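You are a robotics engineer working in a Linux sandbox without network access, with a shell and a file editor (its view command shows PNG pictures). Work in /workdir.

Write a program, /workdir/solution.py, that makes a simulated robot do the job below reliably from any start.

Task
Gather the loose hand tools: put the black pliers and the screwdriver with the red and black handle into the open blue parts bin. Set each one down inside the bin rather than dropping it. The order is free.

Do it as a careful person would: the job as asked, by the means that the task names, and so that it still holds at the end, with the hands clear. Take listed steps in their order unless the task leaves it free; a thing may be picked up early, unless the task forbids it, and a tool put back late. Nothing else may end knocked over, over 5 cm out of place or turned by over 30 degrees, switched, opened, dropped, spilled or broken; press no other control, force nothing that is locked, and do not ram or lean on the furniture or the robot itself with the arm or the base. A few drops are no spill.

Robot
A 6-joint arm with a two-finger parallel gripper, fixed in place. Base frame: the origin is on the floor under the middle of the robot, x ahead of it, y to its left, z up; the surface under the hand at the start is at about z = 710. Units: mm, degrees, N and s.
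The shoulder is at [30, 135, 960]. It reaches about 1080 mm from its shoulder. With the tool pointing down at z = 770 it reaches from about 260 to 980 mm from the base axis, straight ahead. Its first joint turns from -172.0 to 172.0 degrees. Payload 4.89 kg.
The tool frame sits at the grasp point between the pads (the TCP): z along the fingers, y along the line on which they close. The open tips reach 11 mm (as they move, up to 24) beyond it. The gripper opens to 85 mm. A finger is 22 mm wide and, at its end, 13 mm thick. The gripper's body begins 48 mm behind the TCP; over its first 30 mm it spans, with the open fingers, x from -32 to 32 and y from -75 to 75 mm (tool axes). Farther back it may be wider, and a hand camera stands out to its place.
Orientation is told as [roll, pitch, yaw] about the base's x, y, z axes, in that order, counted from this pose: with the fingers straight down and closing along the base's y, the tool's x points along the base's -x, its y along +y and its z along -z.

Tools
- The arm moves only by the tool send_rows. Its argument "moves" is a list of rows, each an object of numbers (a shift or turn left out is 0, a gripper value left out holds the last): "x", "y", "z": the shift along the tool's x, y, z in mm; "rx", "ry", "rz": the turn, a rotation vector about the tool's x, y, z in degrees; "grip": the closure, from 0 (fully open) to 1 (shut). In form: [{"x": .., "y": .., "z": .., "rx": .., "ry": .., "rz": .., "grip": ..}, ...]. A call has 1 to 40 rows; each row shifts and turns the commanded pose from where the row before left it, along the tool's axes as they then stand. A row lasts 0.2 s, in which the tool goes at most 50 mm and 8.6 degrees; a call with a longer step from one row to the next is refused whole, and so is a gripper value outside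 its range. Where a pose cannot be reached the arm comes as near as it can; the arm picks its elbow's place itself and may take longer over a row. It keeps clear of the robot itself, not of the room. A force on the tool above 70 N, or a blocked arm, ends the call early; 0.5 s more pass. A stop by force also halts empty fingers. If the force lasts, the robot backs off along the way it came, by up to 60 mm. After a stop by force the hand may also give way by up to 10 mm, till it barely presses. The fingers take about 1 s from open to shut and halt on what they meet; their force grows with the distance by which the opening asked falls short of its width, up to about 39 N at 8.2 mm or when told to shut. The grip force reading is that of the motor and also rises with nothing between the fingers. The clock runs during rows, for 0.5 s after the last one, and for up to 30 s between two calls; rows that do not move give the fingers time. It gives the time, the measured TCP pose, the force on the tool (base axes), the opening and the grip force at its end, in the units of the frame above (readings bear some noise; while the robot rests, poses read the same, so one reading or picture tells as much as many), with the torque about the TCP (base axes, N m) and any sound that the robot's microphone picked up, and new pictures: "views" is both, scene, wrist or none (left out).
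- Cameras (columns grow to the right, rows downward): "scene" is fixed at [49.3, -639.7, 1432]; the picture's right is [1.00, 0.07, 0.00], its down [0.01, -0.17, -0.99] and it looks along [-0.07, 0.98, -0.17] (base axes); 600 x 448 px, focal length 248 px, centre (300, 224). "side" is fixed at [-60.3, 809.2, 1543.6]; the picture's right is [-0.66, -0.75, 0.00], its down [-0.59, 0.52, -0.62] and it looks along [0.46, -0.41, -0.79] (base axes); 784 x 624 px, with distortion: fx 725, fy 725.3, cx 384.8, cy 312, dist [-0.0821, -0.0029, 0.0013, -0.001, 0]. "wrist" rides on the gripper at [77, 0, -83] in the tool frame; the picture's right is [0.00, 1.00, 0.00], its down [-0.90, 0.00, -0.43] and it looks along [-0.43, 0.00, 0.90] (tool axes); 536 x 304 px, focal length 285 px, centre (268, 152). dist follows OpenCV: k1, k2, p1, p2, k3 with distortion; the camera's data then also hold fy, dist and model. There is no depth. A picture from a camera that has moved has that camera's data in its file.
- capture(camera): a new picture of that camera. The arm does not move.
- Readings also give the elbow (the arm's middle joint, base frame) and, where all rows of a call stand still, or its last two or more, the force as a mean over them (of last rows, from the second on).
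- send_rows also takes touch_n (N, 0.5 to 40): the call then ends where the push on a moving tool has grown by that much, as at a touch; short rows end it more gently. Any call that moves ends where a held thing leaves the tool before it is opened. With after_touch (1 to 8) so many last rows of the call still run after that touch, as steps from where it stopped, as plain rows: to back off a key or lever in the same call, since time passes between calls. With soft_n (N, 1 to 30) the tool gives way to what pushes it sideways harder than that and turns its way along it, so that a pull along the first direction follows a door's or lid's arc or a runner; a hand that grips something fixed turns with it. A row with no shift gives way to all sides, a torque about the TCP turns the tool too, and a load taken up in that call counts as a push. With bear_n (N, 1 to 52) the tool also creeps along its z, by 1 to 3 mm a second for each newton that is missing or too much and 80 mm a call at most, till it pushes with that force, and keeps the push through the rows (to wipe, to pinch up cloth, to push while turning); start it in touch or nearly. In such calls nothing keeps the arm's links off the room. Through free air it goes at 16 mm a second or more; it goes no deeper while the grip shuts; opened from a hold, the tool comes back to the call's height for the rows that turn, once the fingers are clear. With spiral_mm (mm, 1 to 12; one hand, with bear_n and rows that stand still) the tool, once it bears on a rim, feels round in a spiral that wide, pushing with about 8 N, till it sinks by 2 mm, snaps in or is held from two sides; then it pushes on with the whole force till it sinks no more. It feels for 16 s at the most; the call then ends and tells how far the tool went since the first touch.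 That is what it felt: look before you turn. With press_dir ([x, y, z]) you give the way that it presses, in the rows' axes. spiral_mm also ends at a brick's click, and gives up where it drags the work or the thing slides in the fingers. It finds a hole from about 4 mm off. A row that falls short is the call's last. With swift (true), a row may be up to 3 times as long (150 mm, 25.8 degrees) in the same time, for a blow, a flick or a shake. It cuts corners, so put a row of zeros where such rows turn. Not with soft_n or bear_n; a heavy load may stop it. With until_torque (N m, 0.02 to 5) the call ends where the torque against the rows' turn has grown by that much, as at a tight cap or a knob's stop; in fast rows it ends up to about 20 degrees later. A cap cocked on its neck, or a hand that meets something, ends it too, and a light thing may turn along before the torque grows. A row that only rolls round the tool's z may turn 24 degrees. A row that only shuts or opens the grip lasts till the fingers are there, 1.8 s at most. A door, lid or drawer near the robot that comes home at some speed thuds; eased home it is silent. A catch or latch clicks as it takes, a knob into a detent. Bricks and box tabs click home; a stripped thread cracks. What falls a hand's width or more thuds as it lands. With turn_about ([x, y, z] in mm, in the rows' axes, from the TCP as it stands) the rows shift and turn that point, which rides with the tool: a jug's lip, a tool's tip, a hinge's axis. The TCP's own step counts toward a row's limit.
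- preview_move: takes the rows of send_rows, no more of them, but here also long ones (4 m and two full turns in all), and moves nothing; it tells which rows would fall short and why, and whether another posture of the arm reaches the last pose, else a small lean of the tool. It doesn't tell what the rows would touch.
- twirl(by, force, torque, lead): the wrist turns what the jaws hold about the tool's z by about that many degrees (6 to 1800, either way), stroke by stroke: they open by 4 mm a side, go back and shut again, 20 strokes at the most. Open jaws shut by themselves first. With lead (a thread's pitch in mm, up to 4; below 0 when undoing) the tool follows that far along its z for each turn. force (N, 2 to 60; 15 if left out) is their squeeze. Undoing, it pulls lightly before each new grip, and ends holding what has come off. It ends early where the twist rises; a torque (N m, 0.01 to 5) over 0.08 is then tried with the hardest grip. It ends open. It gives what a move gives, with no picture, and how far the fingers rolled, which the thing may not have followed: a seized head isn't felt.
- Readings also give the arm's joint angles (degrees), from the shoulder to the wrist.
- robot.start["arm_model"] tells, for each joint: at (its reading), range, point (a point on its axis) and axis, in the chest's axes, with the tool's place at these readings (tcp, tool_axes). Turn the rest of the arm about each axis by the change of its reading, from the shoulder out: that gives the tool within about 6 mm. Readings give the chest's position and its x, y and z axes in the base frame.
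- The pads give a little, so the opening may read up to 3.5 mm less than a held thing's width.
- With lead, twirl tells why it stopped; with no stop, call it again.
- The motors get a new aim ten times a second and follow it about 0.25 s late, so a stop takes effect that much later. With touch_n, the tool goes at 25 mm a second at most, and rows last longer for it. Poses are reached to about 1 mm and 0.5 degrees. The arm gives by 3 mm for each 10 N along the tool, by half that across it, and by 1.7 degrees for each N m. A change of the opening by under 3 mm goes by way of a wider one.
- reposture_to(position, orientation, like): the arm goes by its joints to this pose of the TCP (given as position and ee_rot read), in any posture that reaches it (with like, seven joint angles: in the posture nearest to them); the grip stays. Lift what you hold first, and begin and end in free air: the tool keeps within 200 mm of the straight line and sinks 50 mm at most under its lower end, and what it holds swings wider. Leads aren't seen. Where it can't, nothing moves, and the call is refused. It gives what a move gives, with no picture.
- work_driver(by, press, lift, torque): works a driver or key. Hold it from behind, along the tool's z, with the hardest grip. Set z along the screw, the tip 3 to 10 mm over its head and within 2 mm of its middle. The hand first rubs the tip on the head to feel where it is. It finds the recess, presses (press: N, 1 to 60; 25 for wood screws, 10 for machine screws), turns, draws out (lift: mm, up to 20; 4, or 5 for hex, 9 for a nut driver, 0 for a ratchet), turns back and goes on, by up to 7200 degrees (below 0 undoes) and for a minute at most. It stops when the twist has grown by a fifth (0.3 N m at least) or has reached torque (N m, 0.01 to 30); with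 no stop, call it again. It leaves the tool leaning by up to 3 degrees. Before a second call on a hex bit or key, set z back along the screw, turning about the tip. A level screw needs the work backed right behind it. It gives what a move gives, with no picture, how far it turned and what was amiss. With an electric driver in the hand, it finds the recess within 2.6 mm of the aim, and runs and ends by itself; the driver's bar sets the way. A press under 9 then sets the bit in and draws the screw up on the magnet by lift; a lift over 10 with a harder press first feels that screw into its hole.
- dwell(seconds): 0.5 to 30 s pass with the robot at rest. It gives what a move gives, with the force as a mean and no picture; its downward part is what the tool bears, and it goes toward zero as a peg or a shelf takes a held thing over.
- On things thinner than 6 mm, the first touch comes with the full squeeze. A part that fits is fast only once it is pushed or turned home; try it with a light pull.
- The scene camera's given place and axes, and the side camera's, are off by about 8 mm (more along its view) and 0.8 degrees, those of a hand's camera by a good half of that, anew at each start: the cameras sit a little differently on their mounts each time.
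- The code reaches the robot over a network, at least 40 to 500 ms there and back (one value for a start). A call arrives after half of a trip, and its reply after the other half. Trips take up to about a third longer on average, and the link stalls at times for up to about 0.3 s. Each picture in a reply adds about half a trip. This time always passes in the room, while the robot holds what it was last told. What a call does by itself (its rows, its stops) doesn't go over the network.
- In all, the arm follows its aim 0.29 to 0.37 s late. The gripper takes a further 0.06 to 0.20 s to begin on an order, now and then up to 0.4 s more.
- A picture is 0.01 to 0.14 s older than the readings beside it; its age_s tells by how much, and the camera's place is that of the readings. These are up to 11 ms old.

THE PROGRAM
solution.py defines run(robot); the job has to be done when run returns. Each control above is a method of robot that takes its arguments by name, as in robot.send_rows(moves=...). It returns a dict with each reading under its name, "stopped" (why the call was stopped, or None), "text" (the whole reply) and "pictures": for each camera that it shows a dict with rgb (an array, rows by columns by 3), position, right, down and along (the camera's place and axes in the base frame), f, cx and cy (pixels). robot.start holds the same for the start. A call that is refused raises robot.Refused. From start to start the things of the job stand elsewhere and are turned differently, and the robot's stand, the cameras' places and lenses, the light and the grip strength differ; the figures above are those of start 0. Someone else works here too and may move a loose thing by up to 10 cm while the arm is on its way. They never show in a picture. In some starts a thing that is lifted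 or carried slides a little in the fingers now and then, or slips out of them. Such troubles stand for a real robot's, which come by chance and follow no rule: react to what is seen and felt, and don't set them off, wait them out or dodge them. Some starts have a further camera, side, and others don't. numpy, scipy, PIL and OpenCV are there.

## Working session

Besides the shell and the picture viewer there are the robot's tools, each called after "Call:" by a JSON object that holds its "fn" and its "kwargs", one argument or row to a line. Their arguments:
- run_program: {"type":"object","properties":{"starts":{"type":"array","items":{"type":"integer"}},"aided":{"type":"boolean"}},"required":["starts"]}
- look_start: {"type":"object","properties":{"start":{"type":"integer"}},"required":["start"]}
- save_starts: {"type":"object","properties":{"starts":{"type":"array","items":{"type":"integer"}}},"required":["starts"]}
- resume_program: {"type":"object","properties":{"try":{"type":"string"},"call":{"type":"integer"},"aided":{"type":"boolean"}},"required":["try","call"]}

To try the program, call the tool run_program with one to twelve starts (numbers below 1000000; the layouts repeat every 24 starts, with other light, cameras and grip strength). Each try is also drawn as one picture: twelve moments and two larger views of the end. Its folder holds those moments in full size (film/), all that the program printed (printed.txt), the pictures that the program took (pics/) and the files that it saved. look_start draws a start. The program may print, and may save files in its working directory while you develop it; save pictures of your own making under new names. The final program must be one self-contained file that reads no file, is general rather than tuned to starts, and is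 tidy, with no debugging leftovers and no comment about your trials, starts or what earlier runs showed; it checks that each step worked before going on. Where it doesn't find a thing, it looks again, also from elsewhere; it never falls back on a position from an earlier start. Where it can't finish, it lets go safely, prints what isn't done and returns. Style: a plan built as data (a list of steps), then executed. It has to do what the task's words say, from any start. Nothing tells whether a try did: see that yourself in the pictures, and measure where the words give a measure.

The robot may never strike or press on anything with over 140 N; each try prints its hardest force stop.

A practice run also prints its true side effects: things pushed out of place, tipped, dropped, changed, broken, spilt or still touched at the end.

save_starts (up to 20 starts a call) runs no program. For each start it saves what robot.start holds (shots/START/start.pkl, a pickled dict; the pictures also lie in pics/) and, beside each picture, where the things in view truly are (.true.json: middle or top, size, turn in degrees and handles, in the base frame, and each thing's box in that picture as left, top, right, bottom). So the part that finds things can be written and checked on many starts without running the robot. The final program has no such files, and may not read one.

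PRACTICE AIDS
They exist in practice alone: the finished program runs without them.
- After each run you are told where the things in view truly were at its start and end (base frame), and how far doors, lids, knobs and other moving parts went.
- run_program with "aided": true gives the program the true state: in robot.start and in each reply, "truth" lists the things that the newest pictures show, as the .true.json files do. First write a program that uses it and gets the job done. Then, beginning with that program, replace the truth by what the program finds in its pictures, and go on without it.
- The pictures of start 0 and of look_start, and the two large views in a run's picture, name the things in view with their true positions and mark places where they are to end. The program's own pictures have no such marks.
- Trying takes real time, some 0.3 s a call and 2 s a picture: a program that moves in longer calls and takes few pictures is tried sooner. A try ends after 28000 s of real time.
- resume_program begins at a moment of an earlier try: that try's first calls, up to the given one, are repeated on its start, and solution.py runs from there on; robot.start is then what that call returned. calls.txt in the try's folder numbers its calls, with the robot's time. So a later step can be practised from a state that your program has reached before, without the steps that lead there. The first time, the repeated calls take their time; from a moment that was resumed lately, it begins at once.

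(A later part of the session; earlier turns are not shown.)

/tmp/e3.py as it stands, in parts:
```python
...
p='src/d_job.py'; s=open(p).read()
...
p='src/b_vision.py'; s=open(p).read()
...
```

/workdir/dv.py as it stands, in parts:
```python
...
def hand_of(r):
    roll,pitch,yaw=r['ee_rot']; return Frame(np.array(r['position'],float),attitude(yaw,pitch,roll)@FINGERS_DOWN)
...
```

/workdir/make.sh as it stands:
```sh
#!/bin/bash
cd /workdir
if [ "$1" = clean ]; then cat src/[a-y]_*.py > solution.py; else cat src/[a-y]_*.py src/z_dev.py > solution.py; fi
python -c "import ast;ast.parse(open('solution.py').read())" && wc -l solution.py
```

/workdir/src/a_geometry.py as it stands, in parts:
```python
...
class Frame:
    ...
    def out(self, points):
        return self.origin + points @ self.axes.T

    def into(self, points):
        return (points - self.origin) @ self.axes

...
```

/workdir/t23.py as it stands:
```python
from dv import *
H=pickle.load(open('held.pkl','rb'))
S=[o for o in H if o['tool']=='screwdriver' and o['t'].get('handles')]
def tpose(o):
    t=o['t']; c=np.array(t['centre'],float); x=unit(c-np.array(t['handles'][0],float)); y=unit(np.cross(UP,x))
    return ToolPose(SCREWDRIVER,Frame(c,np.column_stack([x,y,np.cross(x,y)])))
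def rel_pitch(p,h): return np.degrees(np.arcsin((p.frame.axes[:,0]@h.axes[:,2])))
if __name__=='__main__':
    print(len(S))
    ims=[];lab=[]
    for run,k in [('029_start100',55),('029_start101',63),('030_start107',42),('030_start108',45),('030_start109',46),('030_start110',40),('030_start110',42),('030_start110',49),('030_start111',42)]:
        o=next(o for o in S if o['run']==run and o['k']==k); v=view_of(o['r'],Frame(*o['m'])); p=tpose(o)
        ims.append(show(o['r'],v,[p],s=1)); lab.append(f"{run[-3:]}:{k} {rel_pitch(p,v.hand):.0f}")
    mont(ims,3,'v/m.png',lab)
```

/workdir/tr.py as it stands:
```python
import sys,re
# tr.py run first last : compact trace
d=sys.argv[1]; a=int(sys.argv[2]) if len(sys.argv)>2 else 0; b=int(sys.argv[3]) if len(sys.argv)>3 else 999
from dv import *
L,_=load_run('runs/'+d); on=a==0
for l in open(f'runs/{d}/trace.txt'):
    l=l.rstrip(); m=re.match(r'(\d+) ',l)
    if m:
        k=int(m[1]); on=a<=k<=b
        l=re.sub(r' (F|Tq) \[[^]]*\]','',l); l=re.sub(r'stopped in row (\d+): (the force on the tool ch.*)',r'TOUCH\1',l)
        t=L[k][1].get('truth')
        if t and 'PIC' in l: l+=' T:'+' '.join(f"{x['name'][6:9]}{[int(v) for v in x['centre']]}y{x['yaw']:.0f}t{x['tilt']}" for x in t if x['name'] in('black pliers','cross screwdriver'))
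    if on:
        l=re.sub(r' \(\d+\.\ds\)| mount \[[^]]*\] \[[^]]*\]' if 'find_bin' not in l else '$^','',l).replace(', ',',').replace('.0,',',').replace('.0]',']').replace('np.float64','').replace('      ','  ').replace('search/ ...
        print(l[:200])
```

```bash
cd /workdir && for s in 108 111 86; do echo == $s; python tr.py 031_start$s 12 | grep -E "set_down|RECOVER|pick_up" | grep -v "find_bin/look" | sed -e 's/err \[[^]]*\] //'  | cut -c1-170 | head -n 24; done; echo == 110;  python tr.py 031_start110 12 | grep -E "set_down|RECOVER|pick_up|fit_bin|reach_for|roll|best_"  | sed -e 's/err \[[^]]*\] //'  | cut -c1-170
```

```text
== 108
25 pick_up/pick_up/set_gap 103.7 [660.5,668.3,736.2] [0,-1.2,54.7] gap 13.4 25.6 j -15.3
26 pick_up/pick_up 105.7 [660.3,669,809.3] [0,-1.2,54.7] gap 0.0 18.6 j -15.2 PIC stopped in row 8: the held thing left the tool; the commande T:pli[675,678,717]y-121t0 s
RECOVER <run_path>.Slip: it slipped out of the fingers
36 pick_up/pick_up/set_gap 138.0 [658.5,670.7,735.9] [0,-1.5,53.3] gap 13.1 26.2 j -13.7
37 pick_up/pick_up 141.4 [658.7,670.7,886] [0,-1.4,53.3] gap 13.1 26.1 j -13.7 PIC T:pli[675,678,867]y-122t0 scr[468,345,725]y74t0
38 set_down/line_up/carry 156.6 [435.8,731.1,906] [0,-0.8,123.4] gap 13.1 26.2 j -70.3
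39 set_down/line_up/carry 158.3 [436.1,730.5,886.5] [-0.1,-1.2,123.4] gap 13.1 26.2 j -70.4 PIC T:pli[435,748,867]y-52t0 scr[468,345,725]y74t0
40 set_down/line_up 170.5 [432,731.2,885.6] [1.1,-2.3,124.4] gap 13.1 25.2 j -71.5
41 set_down/lower/feel_down 177.2 [431.2,731.3,745.7] [1.1,-2.3,124.4] gap 13.1 25.9 j -71.5
42 set_down/lower/feel_down 179.1 [431.4,731.5,739.8] [1.1,-2.3,124.4] gap 13.1 25.3 j -71.5  TOUCH7
43 set_down/rests_in_bin/view 180.3 [431.4,731.5,740] [1.1,-2.3,124.4] gap 13.1 25.7 j -71.5 PIC T:pli[430,749,721]y-51t0 scr[468,345,725]y74t0
44 set_down/let_go/set_gap 181.9 [430.9,731.4,739.8] [1.1,-2.3,124.4] gap 20.2 0.1 j -71.5
45 set_down/let_go/rise 185.2 [431.9,730.5,1009.9] [1.1,-2.3,124.4] gap 20.2 0.1 j -71.5
55 pick_up/pick_up/set_gap 226.2 [452.2,294.4,739.4] [-0.1,20.1,-107.1] gap 33.6 26.4 j 120.5
56 pick_up/pick_up 228.6 [451.2,293.7,835.5] [-0.2,20.1,-107.1] gap 0.1 20.0 j 120.4 PIC stopped in row 9: the held thing left the tool; the commande T:pli[429,749,721]y-
RECOVER <run_path>.Slip: it slipped out of the fingers
67 pick_up/pick_up/set_gap 263.8 [471.4,281.2,738.6] [0.4,21.2,-100.7] gap 29.6 25.8 j 110.7
68 pick_up/pick_up 267.1 [470.5,279.8,886.9] [0.4,21.1,-100.7] gap 29.6 26.1 j 110.6 PIC T:pli[429,749,721]y-51t0 scr[485,334,870]y75t101
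69 set_down/line_up/carry 281.7 [381.1,739.7,915.4] [9.8,-0.1,139.3] gap 29.6 25.4 j -82.8
70 set_down/line_up/carry 283.4 [381.8,741.3,886.9] [9.6,0.2,139.2] gap 29.6 26.2 j -82.6 PIC T:pli[429,749,721]y-51t0 scr[411,703,852]y-49t89
71 set_down/line_up 289.6 [379,739.4,887.2] [9.9,9.7,136.7] gap 29.6 26.2 j -75.9
72 set_down/lower/feel_down 296.0 [380.7,738.9,757.9] [9.9,10,136.7] gap 29.6 25.7 j -75.8
73 set_down/lower/feel_down 298.9 [380.6,739.4,744.9] [9.9,10.1,136.7] gap 29.6 25.6 j -75.7  TOUCH12
74 set_down/rests_in_bin/view 300.0 [380.6,739.3,744.9] [9.9,10.1,136.6] gap 29.6 25.9 j -75.7 PIC T:pli[429,749,721]y-51t0 scr[414,696,727]y-50t89
== 111
19 pick_up/pick_up/set_gap 82.5 [625.2,633.1,735.8] [0,-0.6,53.7] gap 13.3 21.4 j -14.6
20 pick_up/pick_up 84.7 [624.5,633.4,815.8] [0,-0.5,53.8] gap 0.0 15.8 j -14.6 PIC stopped in row 8: the held thing left the tool; the commande T:pli[642,642,717]y-120t0 
RECOVER <run_path>.Slip: it slipped out of the fingers
30 pick_up/pick_up/set_gap 118.4 [625.8,635,735.5] [0,-0.7,53.8] gap 13.3 22.1 j -14.6
31 pick_up/pick_up 121.8 [625.2,634,887.7] [0.1,-0.6,53.7] gap 13.3 21.8 j -14.6 PIC T:pli[642,641,869]y-122t0 scr[314,433,725]y79t0
32 set_down/line_up/carry 139.4 [237.7,780.9,905.6] [0.4,-1,171.6] gap 13.3 21.7 j -104.3
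33 set_down/line_up/carry 141.2 [236.7,780.5,888.3] [0.4,-1,171.6] gap 13.3 22.0 j -104.2 PIC T:pli[222,792,868]y-4t5 scr[314,433,725]y79t0
34 set_down/line_up 153.2 [236.3,782.4,888.3] [-2.1,0.6,176.3] gap 13.3 21.9 j -108.7
35 set_down/lower/feel_down 160.0 [237.7,780.8,750.9] [-2.1,0.6,176.3] gap 13.3 21.2 j -108.8
36 set_down/lower/feel_down 162.6 [237.2,781.3,742.1] [-2.1,0.6,176.3] gap 13.3 21.6 j -108.8  TOUCH9
37 set_down/rests_in_bin/view 163.8 [237.2,781.4,742.3] [-2.1,0.6,176.3] gap 13.3 21.6 j -108.8 PIC T:pli[223,792,723]y1t3 scr[314,433,725]y79t0
38 set_down/let_go/set_gap 165.6 [237.4,781.6,742] [-2.1,0.6,176.3] gap 20.7 0.1 j -108.8
39 set_down/let_go/rise 169.0 [236.7,781,1009.9] [-2.1,0.6,176.3] gap 20.7 0.1 j -108.8
51 pick_up/pick_up/set_gap 214.6 [302.4,378.9,739.6] [0.3,25.6,-102.2] gap 33.6 21.5 j 134.6
52 pick_up/pick_up 218.0 [301.3,378.6,888.3] [0.3,25.5,-102.2] gap 33.6 22.1 j 134.6 PIC T:pli[223,792,721]y1t0 scr[313,433,874]y78t0
53 set_down/line_up/carry 232.8 [216.5,713.6,930.2] [5.3,4,163.6] gap 32.8 21.9 j -94.7
54 set_down/line_up/carry 234.8 [195.6,747.2,930.5] [9.9,-0.1,-168.5] gap 31.9 21.3 j -120.0
55 set_down/line_up/carry 236.8 [194.7,747.4,888.5] [9.9,-0.1,-168.6] gap 31.9 21.7 j -119.9 PIC T:pli[223,792,721]y1t0 scr[239,750,852]y7t27
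56 set_down/line_up 244.1 [190.6,749.5,888.4] [5.2,11.8,-176.6] gap 31.9 21.8 j -108.7
57 set_down/lower/feel_down 250.7 [191.1,748.9,756.4] [5.3,12.2,-176.6] gap 31.9 22.3 j -108.6
58 set_down/lower/feel_down 253.6 [190.8,748.7,744] [5.3,12.1,-176.6] gap 31.9 21.8 j -108.6  TOUCH11
59 set_down/rests_in_bin/view 254.8 [190.9,748.7,744.1] [5.3,12.1,-176.6] gap 31.9 21.1 j -108.6 PIC T:pli[223,792,721]y1t0 scr[242,748,729]y1t6
60 set_down/let_go/set_gap 256.6 [190.9,748.8,743.9] [5.1,11.9,-176.7] gap 39.2 0.0 j -108.6
61 set_down/let_go/rise 260.0 [190.1,747.9,1010.2] [5.1,11.9,-176.7] gap 39.2 0.0 j -108.6
== 86
19 pick_up/pick_up/set_gap 81.8 [624.3,632.6,736] [0,-0.5,54.3] gap 12.7 25.7 j -15.2
20 pick_up/pick_up 83.9 [623.4,632.2,812.8] [0,-0.6,54.3] gap 0.0 18.6 j -15.2 PIC stopped in row 8: the held thing left the tool; the commande T:pli[639,642,717]y-119t0 
RECOVER <run_path>.Slip: it slipped out of the fingers
30 pick_up/pick_up/set_gap 118.0 [622.9,635.3,736.5] [0,-0.7,54.9] gap 13.1 25.8 j -15.6
31 pick_up/pick_up 121.5 [621.4,635.4,886.2] [0.1,-0.7,54.9] gap 13.1 26.0 j -15.5 PIC T:pli[638,643,867]y-120t0 scr[408,474,725]y6t0
32 set_down/line_up/carry 137.5 [290.2,734,906.2] [-4.4,-0.2,-106.4] gap 12.6 25.8 j 167.6
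33 set_down/line_up/carry 139.4 [290.8,735.2,887.7] [-4.4,-0.2,-106.4] gap 12.6 25.8 j 167.5 PIC T:pli[276,723,867]y78t5 scr[408,474,725]y6t0
34 set_down/line_up 150.4 [293.3,733.7,887.2] [-6.9,0.1,-106.9] gap 12.6 25.5 j 167.0
35 set_down/lower/feel_down 157.2 [292.5,732.4,748.3] [-6.9,0.1,-106.9] gap 12.6 25.7 j 167.0
36 set_down/lower/feel_down 159.3 [293.4,732.1,742.8] [-6.8,0,-106.9] gap 12.6 25.6 j 166.9  TOUCH6
37 set_down/rests_in_bin/view 160.5 [293.4,732.2,743.1] [-6.9,0.1,-106.9] gap 12.6 26.0 j 166.9 PIC T:pli[278,721,723]y78t3 scr[408,474,725]y6t0
38 set_down/let_go/set_gap 162.2 [293.5,732.4,743.2] [-6.9,-0.4,-106.9] gap 19.9 0.1 j 167.0
39 set_down/let_go/rise 165.6 [292.7,731.1,1009.1] [-6.9,-0.3,-106.9] gap 19.9 0.1 j 167.0
49 pick_up/pick_up/set_gap 212.7 [352.1,468.6,740] [-0.1,25.1,-174.4] gap 33.2 25.4 j -136.6
50 pick_up/pick_up 215.0 [351.5,469.2,823.8] [-0.1,25.2,-174.5] gap 0.0 20.8 j -136.5 PIC stopped in row 8: the held thing left the tool; the commande T:pli[278,721,721]y
RECOVER <run_path>.Slip: it slipped out of the fingers
61 pick_up/pick_up/set_gap 253.1 [350,480.3,740.5] [0.1,24.4,-176.4] gap 33.8 26.3 j -133.3
62 pick_up/pick_up 256.6 [348.2,481.3,887.6] [0.1,24.3,-176.5] gap 33.8 25.3 j -133.0 PIC T:pli[278,721,721]y78t0 scr[403,488,873]y6t42
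63 set_down/line_up/carry 270.1 [303,676.4,952.4] [14.9,-0.1,-95.2] gap 32.1 25.4 j 158.7
64 set_down/line_up/carry 271.4 [303,676.4,952] [14.9,-0.1,-95.6] gap 32.1 26.2 j 159.1
65 set_down/line_up/carry 273.8 [302.6,677.9,889.4] [14.9,-0.1,-95.6] gap 32.1 25.7 j 159.2 PIC T:pli[278,721,721]y78t0 scr[314,720,852]y79t74
66 set_down/line_up 281.3 [301.9,674.4,889.3] [15.2,9.2,-92.5] gap 32.1 25.6 j 155.3
67 set_down/lower/feel_down 287.9 [302.9,675.4,752] [15.2,9.4,-92.4] gap 30.8 25.9 j 155.2
68 set_down/lower/feel_down 290.2 [302.9,676.5,744.2] [15.2,9.5,-92.5] gap 30.1 26.1 j 155.4  TOUCH8
== 110
  fit_bin [303,732.3,709.7] [0,0,-105.8] sup 0.96 ov 0.95
  best_grasp (-14,17.4) sk -6 op 20 [-14,17.4,18.8] [0,0,-6] cost 0.2
14 reach_for/travel 69.5 [625.7,634.9,886.8] [0.1,0.1,54.4] gap 20.5 0.0 j -15.1
15 reach_for 75.9 [625.8,634.7,765.2] [0.1,0.1,54.4] gap 20.5 0.0 j -15.1 PIC T:pli[642,641,717]y-120t0 scr[408,474,725]y6t0
16 reach_for 78.0 [624.5,634.9,764] [0,-0.8,54.9] gap 20.5 0.0 j -15.6
17 reach_for/feel_down 80.3 [625.7,633.6,741.3] [0,-0.8,54.9] gap 20.5 0.1 j -15.7
18 reach_for/feel_down 82.7 [625.4,633.5,734.4] [0,-0.7,54.9] gap 20.5 0.1 j -15.7  TOUCH8
19 reach_for 84.2 [625.5,633.5,735.2] [0,-0.8,54.9] gap 20.5 0.0 j -15.7 PIC T:pli[642,641,717]y-120t0 scr[408,474,725]y6t0
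20 pick_up/pick_up/set_gap 86.3 [625.6,633.6,735.3] [0,-0.8,54.9] gap 13.4 29.6 j -15.8
21 pick_up/pick_up 89.3 [624.3,633.1,863.8] [0,-0.8,54.8] gap 0.2 24.1 j -15.7 PIC stopped in row 11: the held thing left the tool; the command T:pli[614,677,717]y-122t0 
RECOVER <run_path>.Slip: it slipped out of the fingers
  best_grasp (-4,0) sk 0 op 61 [-4,0,15.9] [0,0,0] cost 3.2
25 reach_for/travel 107.7 [619.4,669.5,887.1] [-0.1,0,60.5] gap 61.3 0.0 j -19.2
26 reach_for 114.3 [618.1,669.7,763.3] [-0.1,0,60.5] gap 61.3 0.1 j -19.2 PIC T:pli[614,677,717]y-122t0 scr[408,474,725]y6t0
27 reach_for 116.4 [617.8,668.4,762.4] [0.2,-2.3,60] gap 61.3 0.2 j -19.0
28 reach_for/feel_down 118.9 [618,668.4,737.2] [0.2,-2.3,60] gap 61.3 0.1 j -19.0
29 reach_for/feel_down 121.5 [618.5,668.1,729.1] [0.1,-2.3,60] gap 61.3 0.3 j -19.0  TOUCH9
30 reach_for 123.2 [617.4,667.7,732.9] [0.2,-2.3,60] gap 61.3 0.1 j -19.0 PIC T:pli[614,677,717]y-122t0 scr[408,474,725]y6t0
31 pick_up/pick_up/set_gap 125.9 [617.4,667.6,733.4] [0.2,-2.3,60] gap 47.6 30.4 j -19.0
32 pick_up/pick_up 129.5 [617.4,668.2,887.4] [0.2,-2.3,60] gap 47.6 29.5 j -19.0 PIC T:pli[615,677,871]y-119t0 scr[408,474,725]y6t0
  best_placement tool [7,8,12.4] [5,0,20] hand [1.8,4.4,29.8] [5.1,-1.7,19.2] cost 3.8
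33 set_down/line_up/carry 146.4 [306.1,728.5,899.4] [5.1,-1.6,-86.5] gap 47.1 28.4 j 149.3
34 set_down/line_up/carry 148.1 [307.2,728.6,887] [5.1,-1.6,-86.5] gap 47.1 28.1 j 149.2 PIC T:pli[316,725,870]y94t6 scr[408,474,725]y6t0
  fit_bin [303.3,732.3,709.7] [0,0,-105.9] sup 1.00 ov 0.97
  best_placement tool [6,7,12.4] [5,0,20] hand [3.8,4.3,30.5] [4.8,-2.9,19.6] cost 3.1
35 set_down/line_up 159.4 [306.3,728.1,887.7] [5.1,-2.6,-86.5] gap 47.1 28.5 j 149.4
36 set_down/lower/feel_down 166.4 [307.1,726.4,746.9] [5.1,-2.6,-86.5] gap 47.1 28.4 j 149.3
37 set_down/lower/feel_down 168.8 [307.4,726.4,739.9] [5.1,-2.6,-86.5] gap 47.1 28.5 j 149.3  TOUCH8
38 set_down/rests_in_bin/view 170.1 [307.5,726.6,739.8] [5,-2.6,-86.5] gap 47.1 28.3 j 149.3 PIC T:pli[316,723,723]y94t5 scr[408,474,725]y6t0
39 set_down/let_go/set_gap 172.2 [307.5,726.7,739.8] [5,-3.1,-86.5] gap 53.8 0.1 j 149.4
40 set_down/let_go/rise 175.8 [306,726.9,1009.4] [5,-3.1,-86.5] gap 53.8 0.1 j 149.5
  fit_bin [303.4,732.4,709.7] [0,0,-105.9] sup 0.98 ov 0.95
  fit_bin [303.4,732.4,709.7] [0,0,-105.9] sup 0.98 ov 0.95
  fit_bin [302.2,732,709.7] [0,0,-105.8] sup 0.97 ov 0.98
  fit_bin [302.5,733.2,709.7] [0,0,-106] sup 1.00 ov 0.97
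  fit_bin [303.1,732,709.7] [0,0,-105.9] sup 0.96 ov 0.95
  best_grasp (-48,0) sk 180 op 48 [-56,0,13.9] [0,30,180] cost 4.9
46 reach_for/travel 213.2 [352.3,469.6,887.7] [-0.1,30.1,-174.6] gap 48.1 0.0 j -136.0
47 reach_for 218.7 [352.6,468.8,786.2] [-0.1,30.1,-174.6] gap 48.1 0.1 j -136.1 PIC T:pli[316,723,721]y94t0 scr[447,516,725]y7t22
RECOVER <run_path>.Setback: it is no longer where it was seen
  fit_bin [303.1,732,709.7] [0,0,-105.9] sup 0.00 ov 0.97
  best_grasp (-48,0) sk 180 op 48 [-56,0,13.9] [0,30,180] cost 5.7
52 reach_for/travel 241.9 [391,508.2,888.1] [0,29.9,-171.5] gap 48.0 0.1 j -140.4
53 reach_for 247.5 [392.5,509.4,785.9] [0,29.9,-171.5] gap 48.0 0.1 j -140.5 PIC T:pli[316,723,721]y94t0 scr[447,516,725]y7t22
54 reach_for 249.4 [392.4,509.3,785] [0,29.9,-171.5] gap 48.0 0.1 j -140.5
55 reach_for/feel_down 252.5 [392.4,508.8,741.4] [0,29.9,-171.5] gap 48.0 0.1 j -140.5
56 reach_for/feel_down 255.0 [391.9,508.8,734] [0,29.8,-171.5] gap 48.0 0.3 j -140.5  TOUCH8
57 reach_for 256.7 [392.7,508.8,739.4] [0,29.9,-171.5] gap 48.0 0.2 j -140.5 PIC T:pli[316,723,721]y94t0 scr[447,516,725]y7t22
58 pick_up/pick_up/set_gap 258.6 [392.6,508.8,739.4] [0,29.9,-171.5] gap 33.6 29.6 j -140.5
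59 pick_up/pick_up 260.9 [393.1,508.7,821.9] [0,29.9,-171.5] gap 0.0 24.6 j -140.5 PIC stopped in row 8: the held thing left the tool; the commande T:pli[316,723,721]y94t
RECOVER <run_path>.Slip: it slipped out of the fingers
  best_grasp (-48,0) sk 180 op 48 [-56,0,13.9] [0,30,180] cost 6.5
63 reach_for/travel 281.4 [389.4,513,888] [-0.1,30.1,-174.6] gap 47.9 0.0 j -136.5
64 reach_for 286.9 [390,512.4,785.4] [-0.1,30.1,-174.6] gap 47.9 0.1 j -136.6 PIC T:pli[316,723,721]y94t0 scr[445,518,725]y6t0
65 reach_for 288.8 [390.1,512.4,784.5] [-0.1,30.1,-174.6] gap 47.9 0.0 j -136.6
66 reach_for/feel_down 291.9 [389.2,512.5,740.5] [-0.1,30.1,-174.6] gap 47.9 0.1 j -136.5
67 reach_for/feel_down 294.1 [389.5,512.5,733.8] [0,30.1,-174.5] gap 47.9 0.0 j -136.5  TOUCH7
68 reach_for 295.9 [389.6,513.5,739.1] [-0.1,30.1,-174.6] gap 47.9 0.0 j -136.5 PIC T:pli[316,723,721]y94t0 scr[445,518,725]y6t0
69 pick_up/pick_up/set_gap 297.7 [389.6,513.5,739.1] [-0.1,30.1,-174.6] gap 33.3 29.8 j -136.5
70 pick_up/pick_up 300.2 [389.2,513,826] [-0.1,30.1,-174.6] gap 0.3 23.4 j -136.5 PIC stopped in row 9: the held thing left the tool; the commande T:pli[316,723,721]y94t0
RECOVER <run_path>.Slip: it slipped out of the fingers
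  fit_bin [303.1,732,709.7] [0,0,-105.9] sup 0.00 ov 0.97
  best_grasp (-48,0) sk 180 op 48 [-56,0,13.9] [0,30,180] cost 6.7
75 reach_for/travel 322.2 [386.8,507.3,886.9] [-0.2,30,-173.7] gap 48.7 0.1 j -137.7
76 reach_for 327.7 [387.4,507.8,785.6] [-0.2,30,-173.7] gap 48.7 0.0 j -137.8 PIC T:pli[316,723,721]y94t0 scr[443,513,725]y5t22
77 reach_for 329.6 [387.4,508.8,785.6] [-0.2,30,-173.7] gap 48.7 0.0 j -137.7
78 reach_for/feel_down 332.8 [388.1,508.7,741.6] [-0.2,30,-173.7] gap 48.7 0.0 j -137.8
79 reach_for/feel_down 335.1 [387.8,508,734] [-0.1,30,-173.6] gap 48.7 0.0 j -137.8  TOUCH8
80 reach_for 336.9 [387.2,508,739.2] [-0.2,30,-173.7] gap 48.7 0.0 j -137.7 PIC T:pli[316,723,721]y94t0 scr[443,513,725]y5t22
81 pick_up/pick_up/set_gap 339.3 [387.1,507.9,739.3] [-0.2,30,-173.7] gap 33.4 30.2 j -137.7
82 pick_up/pick_up 342.8 [387.2,508.3,886.9] [-0.2,29.9,-173.7] gap 33.4 29.8 j -137.7 PIC T:pli[316,723,721]y94t0 scr[443,513,873]y5t21
  best_placement tool [7,-32,20.2] [15,0,-165] hand [51.5,-15.8,34.3] [-15,0,15] cost 2.2
83 set_down/line_up/carry 356.2 [284.9,675,925.4] [-10.8,4.3,-71.1] gap 32.8 29.5 j 127.4
84 set_down/line_up/carry 358.1 [273.9,687.3,924.7] [-15,0,-90.8] gap 32.5 29.6 j 147.6
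85 set_down/line_up/carry 360.3 [273.6,686.8,888.3] [-14.9,0,-90.9] gap 32.5 29.9 j 147.6 PIC T:pli[320,766,721]y80t0 scr[265,730,851]y97t41
  fit_bin [304.2,731.7,709.7] [0,0,-105.8] sup 0.05 ov 0.72
86 set_down/line_up/find_bin/look/rise 363.1 [272.9,687,1008.7] [-15,0,-90.8] gap 32.5 30.0 j 147.6
87 set_down/line_up/find_bin/look 371.3 [264.3,762.7,1010.4] [0,17,141.6] gap 31.9 30.1 j -70.7 PIC T:pli[320,766,721]y80t0 scr[305,730,986]y-39t17
88 set_down/line_up/find_bin/look 379.5 [318.7,730.2,1031.8] [-0.1,16.8,-77.4] gap 31.9 30.1 j 135.4 PIC T:pli[320,766,721]y80t0 scr[308,781,1007]y102t17
89 set_down/line_up/find_bin/look 388.6 [262,759.3,1031.5] [0.1,17.2,-157.6] gap 31.6 29.2 j -134.6
90 set_down/line_up/find_bin/look 389.7 [262,759.3,1031.5] [0,17.2,-157.6] gap 31.6 29.5 j -134.6 PIC T:pli[320,766,721]y80t0 scr[306,777,996]y22t25
  fit_bin [309.9,779,709.7] [0,0,-120.9] sup 0.97 ov 0.97
  best_placement tool [7,-33,19.5] [15,0,-165] hand [55.4,-15.3,37.2] [-15.5,13.8,10.5] cost 6.2
91 set_down/line_up/carry 403.0 [267.7,740.7,1031.5] [-4.5,17.9,-80] gap 31.6 29.7 j 140.3
92 set_down/line_up/carry 405.2 [268.3,738.9,1031.2] [-15.7,13.8,-110.4] gap 31.6 29.7 j 168.6
93 set_down/line_up/carry 408.7 [268.4,738.5,888.5] [-15.4,13.9,-110.5] gap 31.6 29.8 j 168.8 PIC T:pli[320,767,721]y80t0 scr[271,781,849]y81t39
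  fit_bin [309.3,779.4,709.7] [0,0,-120.6] sup 0.95 ov 0.99
  best_placement tool [10,-24,18.8] [0,7,-160] hand [55.3,-7.4,44.2] [0,25.6,20.6] cost 6.7
94 set_down/line_up 413.8 [274.4,736,888] [0,25.5,-100] gap 31.6 29.5 j 162.8
95 set_down/lower/feel_down 419.2 [274.8,735.8,788.5] [0,25.6,-100] gap 31.6 29.6 j 162.8  TOUCH23
96 set_down/lower 425.4 [274.4,736.2,756.3] [0,26.2,-100] gap 31.6 29.9 j 162.9
97 set_down/rests_in_bin/view 426.7 [274.3,736.3,756.1] [0,26.2,-100] gap 31.6 29.3 j 162.9 PIC T:pli[320,767,721]y80t0 scr[284,787,736]y80t12
98 set_down/let_go/set_gap 429.1 [274.5,736.5,754.1] [0.1,25.7,-99.9] gap 38.8 0.1 j 162.9
99 set_down/let_go/rise 432.6 [273.5,736,1009.4] [0.1,25.7,-99.9] gap 38.8 0.1 j 162.9
  fit_bin [309.5,779.8,709.7] [0,0,-120.6] sup 0.99 ov 0.97
  fit_bin [309.5,779.8,709.7] [0,0,-120.6] sup 0.99 ov 0.97
  fit_bin [309.7,779.5,709.7] [0,0,-120.6] sup 1.00 ov 0.95
  fit_bin [309.7,779.5,709.7] [0,0,-120.6] sup 1.00 ov 0.95
```

```bash
cd /workdir && cat > t26.py <<'EOF'
from t23 import *
prev=None; out=[]
for o in S:
    if o['run']>='029': continue
    h=hand_of(o['r']); p=tpose(o); rp=rel_pitch(p,h); c=h.into(p.frame.origin)
    if 'pick_up' in o['tag']: prev=(o['run'],rp,c,o['r']['finger_gap'],o['k'])
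    elif 'carry' in o['tag'] and prev and prev[0]==o['run']:
        out.append((rp-prev[1],o['run'],prev[4],o['k'],round(prev[1]),(c-prev[2]).round(),prev[3],o['r']['finger_gap']))
out.sort(key=lambda r:-abs(r[0])); print(len(out))
for r in out[:14]: print(round(r[0],1),*r[1:])
EOF
python t26.py
```

```text
73
5.2 022_start86 125 126 -24 [ 3. -0.  6.] 32.9 31.9
5.0 011_start43 39 40 -1 [1. 1. 5.] 33.1 31.5
4.7 017_start84 37 38 0 [ 0. -0.  5.] 33.5 31.5
4.7 018_start87 58 59 -5 [1. 0. 5.] 33.6 32.2
3.1 009_start18 90 91 4 [ 0. -0.  3.] 29.8 29.6
3.0 019_start87 67 68 -1 [ 0. -1.  3.] 29.5 29.5
2.6 010_start11 61 62 1 [-0.  1.  2.] 33.6 32.5
1.7 013_start52 44 45 -1 [-1. -0.  1.] 33.7 33.7
1.4 011_start47 39 40 -1 [-0. -1.  1.] 33.0 33.0
1.4 011_start37 53 54 -1 [1. 0. 1.] 33.2 33.1
1.4 012_start51 47 48 -1 [-0. -1.  1.] 33.2 33.2
1.3 013_start55 80 81 -15 [-0.  1. -0.] 33.4 32.4
1.2 017_start85 42 43 -1 [1. 1. 1.] 33.0 33.0
1.2 009_start5 66 67 -1 [-0.  0.  1.] 33.2 33.2
```

```bash
cd /workdir && ./make.sh && cp -r src src_bak_1730
```

```text
1426 solution.py
```

Call:
{"fn": "run_program", "kwargs": {
  "starts": [112,113,114,115,116,117,118,119,120,121,122,123],
  "aided": true
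}}

```text
start 112: the program ran to its end; ended at 487 s after 120 calls; force stops 0; side effects: none; picture: runs/032_start112/film.png
truly, at the start (base frame, mm): black pliers middle [606.0, 605.0, 717.0], turned -120.0 degrees; parts bin top [264.0, 758.0, 714.0], turned 159.0 degrees; cross screwdriver middle [328.0, 513.0, 725.0], turned 49.0 degrees; marker pen middle [127.0, 481.0, 719.0], turned -45.0 degrees; space bar middle [678.0, 376.0, 731.0], slid to -0.0 (shut 0.0, open 2.0); pliers handle middle [618.0, 590.0, 717.0], turned to -0.0 degrees (shut 0.0, open 30.0); parts bin middle [264.0, 758.0, 772.0], turned 159.0 degrees; laptop charging plug middle [663.0, 546.0, 722.0], turned 117.0 degrees; blue circuit board middle [650.0, 563.0, 714.0], turned 31.0 degrees; black laptop middle [718.0, 360.0, 720.0], turned -60.0 degrees
truly, at the end (base frame, mm): black pliers middle [244.0, 797.0, 721.0], turned -89.0 degrees; parts bin top [275.0, 781.0, 714.0], turned 162.0 degrees; cross screwdriver middle [299.0, 784.0, 722.0], turned -94.0 degrees; parts bin middle [275.0, 781.0, 772.0], turned 162.0 degrees; pliers handle middle [263.0, 790.0, 721.0], turned to 0.5 degrees (shut 0.0, open 30.0); marker pen middle [127.0, 481.0, 719.0], turned -45.0 degrees
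truly, parts that move: space bar slides from 0 (shut) to 2 (open) mm: -0 at the start, -0 to -0 on the way, -0 at the end; pliers handle turns from 0 (shut) to 30 (open) degrees: -0 at the start, -0 to 0.7 on the way, 0.5 at the end; orange box lid turns from 0 (shut) to 120 (open) degrees: 2 at the start, 2 to 2 on the way, 2 at the end; black laptop lid turns from 0 (shut) to 105 (open) degrees: 107 at the start, 107 to 107 on the way, 107 at the end
Trying to put the pair of pliers into the bin: it slipped out of the fingers.
Trying to put the screwdriver into the bin: it is no longer where it was seen.
Trying to put the screwdriver into the bin: it slipped out of the fingers.
Trying to put the screwdriver into the bin: the fingers did not close on it.
Trying to put the screwdriver into the bin: it slipped out of the fingers.
Trying to put the screwdriver into the bin: it slipped out of the fingers.
Done: pliers set down in the bin.
Done: screwdriver set down in the bin.

start 113: the program ran to its end; ended at 238 s after 57 calls; force stops 0; side effects: none; picture: runs/032_start113/film.png
truly, at the start (base frame, mm): black pliers middle [571.0, 641.0, 717.0], turned -120.0 degrees; parts bin top [294.0, 819.0, 714.0], turned -180.0 degrees; cross screwdriver middle [300.0, 324.0, 725.0], turned -64.0 degrees; marker pen middle [92.0, 516.0, 719.0], turned -45.0 degrees; parts bin middle [294.0, 819.0, 772.0], turned -180.0 degrees
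truly, at the end (base frame, mm): black pliers middle [317.0, 833.0, 721.0], turned -113.0 degrees; parts bin top [294.0, 819.0, 714.0], turned -180.0 degrees; cross screwdriver middle [264.0, 822.0, 729.0], turned -108.0 degrees; parts bin middle [294.0, 819.0, 772.0], turned -180.0 degrees; pliers handle middle [331.0, 819.0, 721.0], turned to -0.0 degrees (shut 0.0, open 30.0); marker pen middle [92.0, 516.0, 719.0], turned -45.0 degrees
truly, parts that move: pliers handle turns from 0 (shut) to 30 (open) degrees: -0 at the start, -0 to 0.6 on the way, -0 at the end; orange box lid turns from 0 (shut) to 120 (open) degrees: 2 at the start, 2 to 2 on the way, 2 at the end; black laptop lid turns from 0 (shut) to 105 (open) degrees: 107 at the start, 107 to 107 on the way, 107 at the end; space bar slides from 0 (shut) to 2 (open) mm: -0 at the start, -0 to -0 on the way, -0 at the end
Trying to put the screwdriver into the bin: it is no longer where it was seen.
Done: pliers set down in the bin.
Done: screwdriver set down in the bin.

start 114: the program ran to its end; ended at 229 s after 56 calls; force stops 0; side effects: none; picture: runs/032_start114/film.png
truly, at the start (base frame, mm): black pliers middle [641.0, 641.0, 717.0], turned -120.0 degrees; parts bin top [332.0, 891.0, 714.0], turned 147.0 degrees; cross screwdriver middle [389.0, 283.0, 725.0], turned 71.0 degrees; marker pen middle [162.0, 516.0, 719.0], turned -45.0 degrees; space bar middle [714.0, 412.0, 731.0], slid to -0.0 (shut 0.0, open 2.0)
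truly, at the end (base frame, mm): black pliers middle [298.0, 891.0, 721.0], turned 42.0 degrees; parts bin top [332.0, 891.0, 714.0], turned 147.0 degrees; cross screwdriver middle [349.0, 879.0, 729.0], turned 55.0 degrees; parts bin middle [332.0, 891.0, 772.0], turned 147.0 degrees; pliers handle middle [292.0, 909.0, 721.0], turned to 0.0 degrees (shut 0.0, open 30.0)
truly, parts that move: space bar slides from 0 (shut) to 2 (open) mm: -0 at the start, -0 to -0 on the way, -0 at the end; orange box lid turns from 0 (shut) to 120 (open) degrees: 2 at the start, 2 to 2 on the way, 2 at the end; pliers handle turns from 0 (shut) to 30 (open) degrees: -0 at the start, -0 to 0.9 on the way, 0 at the end; black laptop lid turns from 0 (shut) to 105 (open) degrees: 107 at the start, 107 to 107 on the way, 107 at the end
Done: pliers set down in the bin.
Done: screwdriver set down in the bin.

start 115: the program ran to its end; ended at 208 s after 49 calls; force stops 0; side effects: none; picture: runs/032_start115/film.png
truly, at the start (base frame, mm): black pliers middle [606.0, 605.0, 717.0], turned -120.0 degrees; parts bin top [322.0, 582.0, 714.0], turned -13.0 degrees; cross screwdriver middle [443.0, 259.0, 725.0], turned 107.0 degrees; parts bin middle [322.0, 582.0, 772.0], turned -13.0 degrees; marker pen middle [127.0, 481.0, 719.0], turned -45.0 degrees; space bar middle [678.0, 376.0, 731.0], slid to -0.0 (shut 0.0, open 2.0); black laptop middle [718.0, 360.0, 720.0], turned -60.0 degrees
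truly, at the end (base frame, mm): black pliers middle [296.0, 573.0, 721.0], turned 70.0 degrees; parts bin top [321.0, 582.0, 714.0], turned -13.0 degrees; cross screwdriver middle [332.0, 573.0, 729.0], turned 77.0 degrees; parts bin middle [321.0, 582.0, 772.0], turned -13.0 degrees; pliers handle middle [281.0, 586.0, 721.0], turned to 0.4 degrees (shut 0.0, open 30.0); marker pen middle [127.0, 481.0, 719.0], turned -45.0 degrees; blue circuit board middle [650.0, 563.0, 714.0], turned 31.0 degrees; laptop charging plug middle [663.0, 546.0, 722.0], turned 117.0 degrees; cut cable tie middle [648.0, 751.0, 711.0]
truly, parts that move: space bar slides from 0 (shut) to 2 (open) mm: -0 at the start, -0 to -0 on the way, -0 at the end; pliers handle turns from 0 (shut) to 30 (open) degrees: -0 at the start, -0 to 0.8 on the way, 0.4 at the end; orange box lid turns from 0 (shut) to 120 (open) degrees: 2 at the start, 2 to 2 on the way, 2 at the end; black laptop lid turns from 0 (shut) to 105 (open) degrees: 107 at the start, 107 to 107 on the way, 107 at the end
Done: pliers set down in the bin.
Done: screwdriver set down in the bin.

start 116: the program ran to its end; ended at 220 s after 56 calls; force stops 0; side effects: none; picture: runs/032_start116/film.png
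truly, at the start (base frame, mm): black pliers middle [606.0, 676.0, 717.0], turned -120.0 degrees; parts bin top [190.0, 744.0, 714.0], turned -102.0 degrees; cross screwdriver middle [368.0, 394.0, 725.0], turned -77.0 degrees; marker pen middle [127.0, 552.0, 719.0], turned -45.0 degrees; parts bin middle [190.0, 744.0, 772.0], turned -102.0 degrees
truly, at the end (base frame, mm): black pliers middle [181.0, 763.0, 721.0], turned -32.0 degrees; parts bin top [190.0, 744.0, 714.0], turned -102.0 degrees; cross screwdriver middle [176.0, 725.0, 729.0], turned -27.0 degrees; parts bin middle [190.0, 744.0, 772.0], turned -102.0 degrees; pliers handle middle [197.0, 775.0, 721.0], turned to 1.2 degrees (shut 0.0, open 30.0); marker pen middle [127.0, 552.0, 719.0], turned -45.0 degrees
truly, parts that move: pliers handle turns from 0 (shut) to 30 (open) degrees: -0 at the start, -0 to 1.2 on the way, 1.2 at the end; black laptop lid turns from 0 (shut) to 105 (open) degrees: 107 at the start, 107 to 107 on the way, 107 at the end; space bar slides from 0 (shut) to 2 (open) mm: -0 at the start, -0 to -0 on the way, -0 at the end; orange box lid turns from 0 (shut) to 120 (open) degrees: 2 at the start, 2 to 2 on the way, 2 at the end
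Trying to put the screwdriver into the bin: it is no longer where it was seen.
Done: pliers set down in the bin.
Done: screwdriver set down in the bin.

start 117: the program ran to its end; ended at 436 s after 116 calls; force stops 0; side effects: none; picture: runs/032_start117/film.png
truly, at the start (base frame, mm): black pliers middle [606.0, 605.0, 717.0], turned -120.0 degrees; parts bin top [294.0, 833.0, 714.0], turned -32.0 degrees; cross screwdriver middle [304.0, 305.0, 725.0], turned 120.0 degrees; marker pen middle [127.0, 481.0, 719.0], turned -45.0 degrees
truly, at the end (base frame, mm): black pliers middle [268.0, 831.0, 721.0], turned 42.0 degrees; parts bin top [294.0, 833.0, 714.0], turned -32.0 degrees; cross screwdriver middle [306.0, 815.0, 725.0], turned 50.0 degrees; parts bin middle [294.0, 833.0, 772.0], turned -32.0 degrees; pliers handle middle [261.0, 850.0, 721.0], turned to 0.6 degrees (shut 0.0, open 30.0)
truly, parts that move: orange box lid turns from 0 (shut) to 120 (open) degrees: 2 at the start, 2 to 2 on the way, 2 at the end; pliers handle turns from 0 (shut) to 30 (open) degrees: -0 at the start, -0 to 0.7 on the way, 0.6 at the end; black laptop lid turns from 0 (shut) to 105 (open) degrees: 107 at the start, 107 to 107 on the way, 107 at the end; space bar slides from 0 (shut) to 2 (open) mm: -0 at the start, -0 to -0 on the way, -0 at the end
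Trying to put the screwdriver into the bin: it is no longer where it was seen.
Trying to put the screwdriver into the bin: it slipped out of the fingers.
Trying to put the screwdriver into the bin: it slipped out of the fingers.
Trying to put the screwdriver into the bin: it slipped out of the fingers.
Trying to put the screwdriver into the bin: it slipped out of the fingers.
Trying to put the screwdriver into the bin: it slipped out of the fingers.
Trying to put the screwdriver into the bin: it slipped out of the fingers.
Done: pliers set down in the bin.
Done: screwdriver set down in the bin.

start 118: the program ran to its end; ended at 230 s after 53 calls; force stops 0; side effects: none; picture: runs/032_start118/film.png
truly, at the start (base frame, mm): black pliers middle [606.0, 605.0, 717.0], turned -120.0 degrees; parts bin top [312.0, 795.0, 714.0], turned -12.0 degrees; cross screwdriver middle [402.0, 495.0, 725.0], turned 43.0 degrees; space bar middle [678.0, 376.0, 731.0], slid to -0.0 (shut 0.0, open 2.0); black laptop middle [718.0, 360.0, 720.0], turned -60.0 degrees; laptop charging plug middle [663.0, 545.0, 722.0], turned 117.0 degrees; marker pen middle [127.0, 481.0, 719.0], turned -45.0 degrees; blue circuit board middle [650.0, 563.0, 714.0], turned 31.0 degrees; pliers handle middle [619.0, 590.0, 717.0], turned to -0.0 degrees (shut 0.0, open 30.0)
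truly, at the end (base frame, mm): black pliers middle [287.0, 785.0, 721.0], turned 80.0 degrees; parts bin top [312.0, 795.0, 714.0], turned -12.0 degrees; cross screwdriver middle [328.0, 791.0, 729.0], turned 77.0 degrees; parts bin middle [312.0, 795.0, 772.0], turned -12.0 degrees; pliers handle middle [269.0, 796.0, 721.0], turned to 0.5 degrees (shut 0.0, open 30.0); marker pen middle [127.0, 481.0, 719.0], turned -45.0 degrees
truly, parts that move: space bar slides from 0 (shut) to 2 (open) mm: -0 at the start, -0 to -0 on the way, -0 at the end; pliers handle turns from 0 (shut) to 30 (open) degrees: -0 at the start, -0 to 0.8 on the way, 0.5 at the end; black laptop lid turns from 0 (shut) to 105 (open) degrees: 107 at the start, 107 to 107 on the way, 107 at the end; orange box lid turns from 0 (shut) to 120 (open) degrees: 2 at the start, 2 to 2 on the way, 2 at the end
Done: pliers set down in the bin.
Done: screwdriver set down in the bin.

start 119: the program ran to its end; ended at 246 s after 57 calls; force stops 0; side effects: none; picture: runs/032_start119/film.png
truly, at the start (base frame, mm): black pliers middle [712.0, 641.0, 717.0], turned -120.0 degrees; parts bin top [376.0, 835.0, 714.0], turned -44.0 degrees; cross screwdriver middle [459.0, 541.0, 725.0], turned -4.0 degrees
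truly, at the end (base frame, mm): black pliers middle [352.0, 840.0, 721.0], turned 25.0 degrees; parts bin top [376.0, 835.0, 714.0], turned -44.0 degrees; cross screwdriver middle [386.0, 810.0, 729.0], turned 26.0 degrees; parts bin middle [376.0, 835.0, 772.0], turned -44.0 degrees; pliers handle middle [350.0, 861.0, 721.0], turned to 0.9 degrees (shut 0.0, open 30.0); marker pen middle [233.0, 516.0, 719.0], turned -45.0 degrees
truly, parts that move: orange box lid turns from 0 (shut) to 120 (open) degrees: 2 at the start, 2 to 2 on the way, 2 at the end; pliers handle turns from 0 (shut) to 30 (open) degrees: -0 at the start, -0 to 1.1 on the way, 0.9 at the end; black laptop lid turns from 0 (shut) to 105 (open) degrees: 107 at the start, 107 to 107 on the way, 107 at the end; space bar slides from 0 (shut) to 2 (open) mm: -0 at the start, -0 to -0 on the way, -0 at the end
Done: pliers set down in the bin.
Done: screwdriver set down in the bin.

start 120: the program ran to its end; ended at 330 s after 82 calls; force stops 0; side effects: none; picture: runs/032_start120/film.png
truly, at the start (base frame, mm): black pliers middle [677.0, 605.0, 717.0], turned -120.0 degrees; parts bin top [311.0, 645.0, 714.0], turned -41.0 degrees; cross screwdriver middle [419.0, 257.0, 725.0], turned -120.0 degrees; marker pen middle [198.0, 481.0, 719.0], turned -45.0 degrees; parts bin middle [311.0, 645.0, 772.0], turned -41.0 degrees
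truly, at the end (base frame, mm): black pliers middle [286.0, 649.0, 721.0], turned 33.0 degrees; parts bin top [311.0, 645.0, 714.0], turned -41.0 degrees; cross screwdriver middle [322.0, 625.0, 729.0], turned 33.0 degrees; parts bin middle [311.0, 645.0, 772.0], turned -41.0 degrees; pliers handle middle [282.0, 669.0, 721.0], turned to 0.5 degrees (shut 0.0, open 30.0); marker pen middle [198.0, 481.0, 719.0], turned -45.0 degrees
truly, parts that move: pliers handle turns from 0 (shut) to 30 (open) degrees: -0 at the start, -0 to 1.2 on the way, 0.5 at the end; black laptop lid turns from 0 (shut) to 105 (open) degrees: 107 at the start, 107 to 107 on the way, 107 at the end; orange box lid turns from 0 (shut) to 120 (open) degrees: 2 at the start, 2 to 2 on the way, 2 at the end; space bar slides from 0 (shut) to 2 (open) mm: -0 at the start, -0 to -0 on the way, -0 at the end
Trying to put the pair of pliers into the bin: it slipped out of the fingers.
Trying to put the pair of pliers into the bin: it slipped out of the fingers.
Trying to put the pair of pliers into the bin: it slipped out of the fingers.
Done: pliers set down in the bin.
Done: screwdriver set down in the bin.

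start 121: the program ran to its end; ended at 196 s after 50 calls; force stops 0; side effects: none; picture: runs/032_start121/film.png
truly, at the start (base frame, mm): black pliers middle [606.0, 676.0, 717.0], turned -120.0 degrees; cross screwdriver middle [356.0, 528.0, 725.0], turned -68.0 degrees; space bar middle [678.0, 447.0, 731.0], slid to -0.0 (shut 0.0, open 2.0); marker pen middle [127.0, 552.0, 719.0], turned -45.0 degrees; black laptop middle [718.0, 431.0, 720.0], turned -60.0 degrees; laptop charging plug middle [663.0, 616.0, 722.0], turned 117.0 degrees; pliers handle middle [619.0, 660.0, 717.0], turned to -0.0 degrees (shut 0.0, open 30.0); blue circuit board middle [650.0, 634.0, 714.0], turned 31.0 degrees
truly, at the end (base frame, mm): black pliers middle [318.0, 864.0, 721.0], turned 150.0 degrees; parts bin top [312.0, 876.0, 714.0], turned -140.0 degrees; cross screwdriver middle [327.0, 899.0, 729.0], turned -43.0 degrees; parts bin middle [312.0, 876.0, 772.0], turned -140.0 degrees; pliers handle middle [303.0, 852.0, 721.0], turned to 0.1 degrees (shut 0.0, open 30.0); marker pen middle [127.0, 552.0, 719.0], turned -45.0 degrees
truly, parts that move: space bar slides from 0 (shut) to 2 (open) mm: -0 at the start, -0 to -0 on the way, -0 at the end; pliers handle turns from 0 (shut) to 30 (open) degrees: -0 at the start, -0 to 1.3 on the way, 0.1 at the end; black laptop lid turns from 0 (shut) to 105 (open) degrees: 107 at the start, 107 to 107 on the way, 107 at the end; orange box lid turns from 0 (shut) to 120 (open) degrees: 2 at the start, 2 to 2 on the way, 2 at the end
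Done: pliers set down in the bin.
Done: screwdriver set down in the bin.

start 122: the program ran to its end; ended at 282 s after 73 calls; force stops 0; side effects: none; picture: runs/032_start122/film.png
truly, at the start (base frame, mm): black pliers middle [641.0, 570.0, 717.0], turned -120.0 degrees; parts bin top [291.0, 694.0, 714.0], turned 177.0 degrees; cross screwdriver middle [336.0, 350.0, 725.0], turned -24.0 degrees; marker pen middle [162.0, 446.0, 719.0], turned -45.0 degrees; parts bin middle [291.0, 694.0, 772.0], turned 177.0 degrees; pliers handle middle [654.0, 555.0, 717.0], turned to -0.0 degrees (shut 0.0, open 30.0); blue circuit board middle [686.0, 528.0, 714.0], turned 31.0 degrees; laptop charging plug middle [698.0, 510.0, 722.0], turned 117.0 degrees; space bar middle [714.0, 341.0, 731.0], slid to -0.0 (shut 0.0, open 2.0)
truly, at the end (base frame, mm): black pliers middle [255.0, 706.0, 721.0], turned -72.0 degrees; parts bin top [291.0, 694.0, 714.0], turned 177.0 degrees; cross screwdriver middle [312.0, 699.0, 729.0], turned -84.0 degrees; parts bin middle [291.0, 694.0, 772.0], turned 177.0 degrees; pliers handle middle [276.0, 705.0, 721.0], turned to 0.6 degrees (shut 0.0, open 30.0); marker pen middle [162.0, 446.0, 719.0], turned -45.0 degrees
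truly, parts that move: pliers handle turns from 0 (shut) to 30 (open) degrees: -0 at the start, -0 to 1 on the way, 0.6 at the end; space bar slides from 0 (shut) to 2 (open) mm: -0 at the start, -0 to -0 on the way, -0 at the end; orange box lid turns from 0 (shut) to 120 (open) degrees: 2 at the start, 2 to 2 on the way, 2 at the end; black laptop lid turns from 0 (shut) to 105 (open) degrees: 107 at the start, 107 to 107 on the way, 107 at the end
Trying to put the pair of pliers into the bin: it slipped out of the fingers.
Trying to put the pair of pliers into the bin: it slipped out of the fingers.
Done: pliers set down in the bin.
Done: screwdriver set down in the bin.

start 123: the program ran to its end; ended at 223 s after 52 calls; force stops 0; side effects: none; picture: runs/032_start123/film.png
truly, at the start (base frame, mm): black pliers middle [571.0, 641.0, 717.0], turned -120.0 degrees; parts bin top [296.0, 806.0, 714.0], turned 42.0 degrees; cross screwdriver middle [334.0, 330.0, 725.0], turned 101.0 degrees; marker pen middle [92.0, 516.0, 719.0], turned -45.0 degrees
truly, at the end (base frame, mm): black pliers middle [287.0, 789.0, 721.0], turned 111.0 degrees; parts bin top [296.0, 806.0, 714.0], turned 42.0 degrees; cross screwdriver middle [315.0, 813.0, 729.0], turned 116.0 degrees; parts bin middle [296.0, 806.0, 772.0], turned 42.0 degrees; pliers handle middle [268.0, 790.0, 721.0], turned to -0.0 degrees (shut 0.0, open 30.0); marker pen middle [92.0, 516.0, 719.0], turned -45.0 degrees
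truly, parts that move: pliers handle turns from 0 (shut) to 30 (open) degrees: -0 at the start, -0 to 0.7 on the way, -0 at the end; orange box lid turns from 0 (shut) to 120 (open) degrees: 2 at the start, 2 to 2 on the way, 2 at the end; black laptop lid turns from 0 (shut) to 105 (open) degrees: 107 at the start, 107 to 107 on the way, 107 at the end; space bar slides from 0 (shut) to 2 (open) mm: -0 at the start, -0 to -0 on the way, -0 at the end
Done: pliers set down in the bin.
Done: screwdriver set down in the bin.
```

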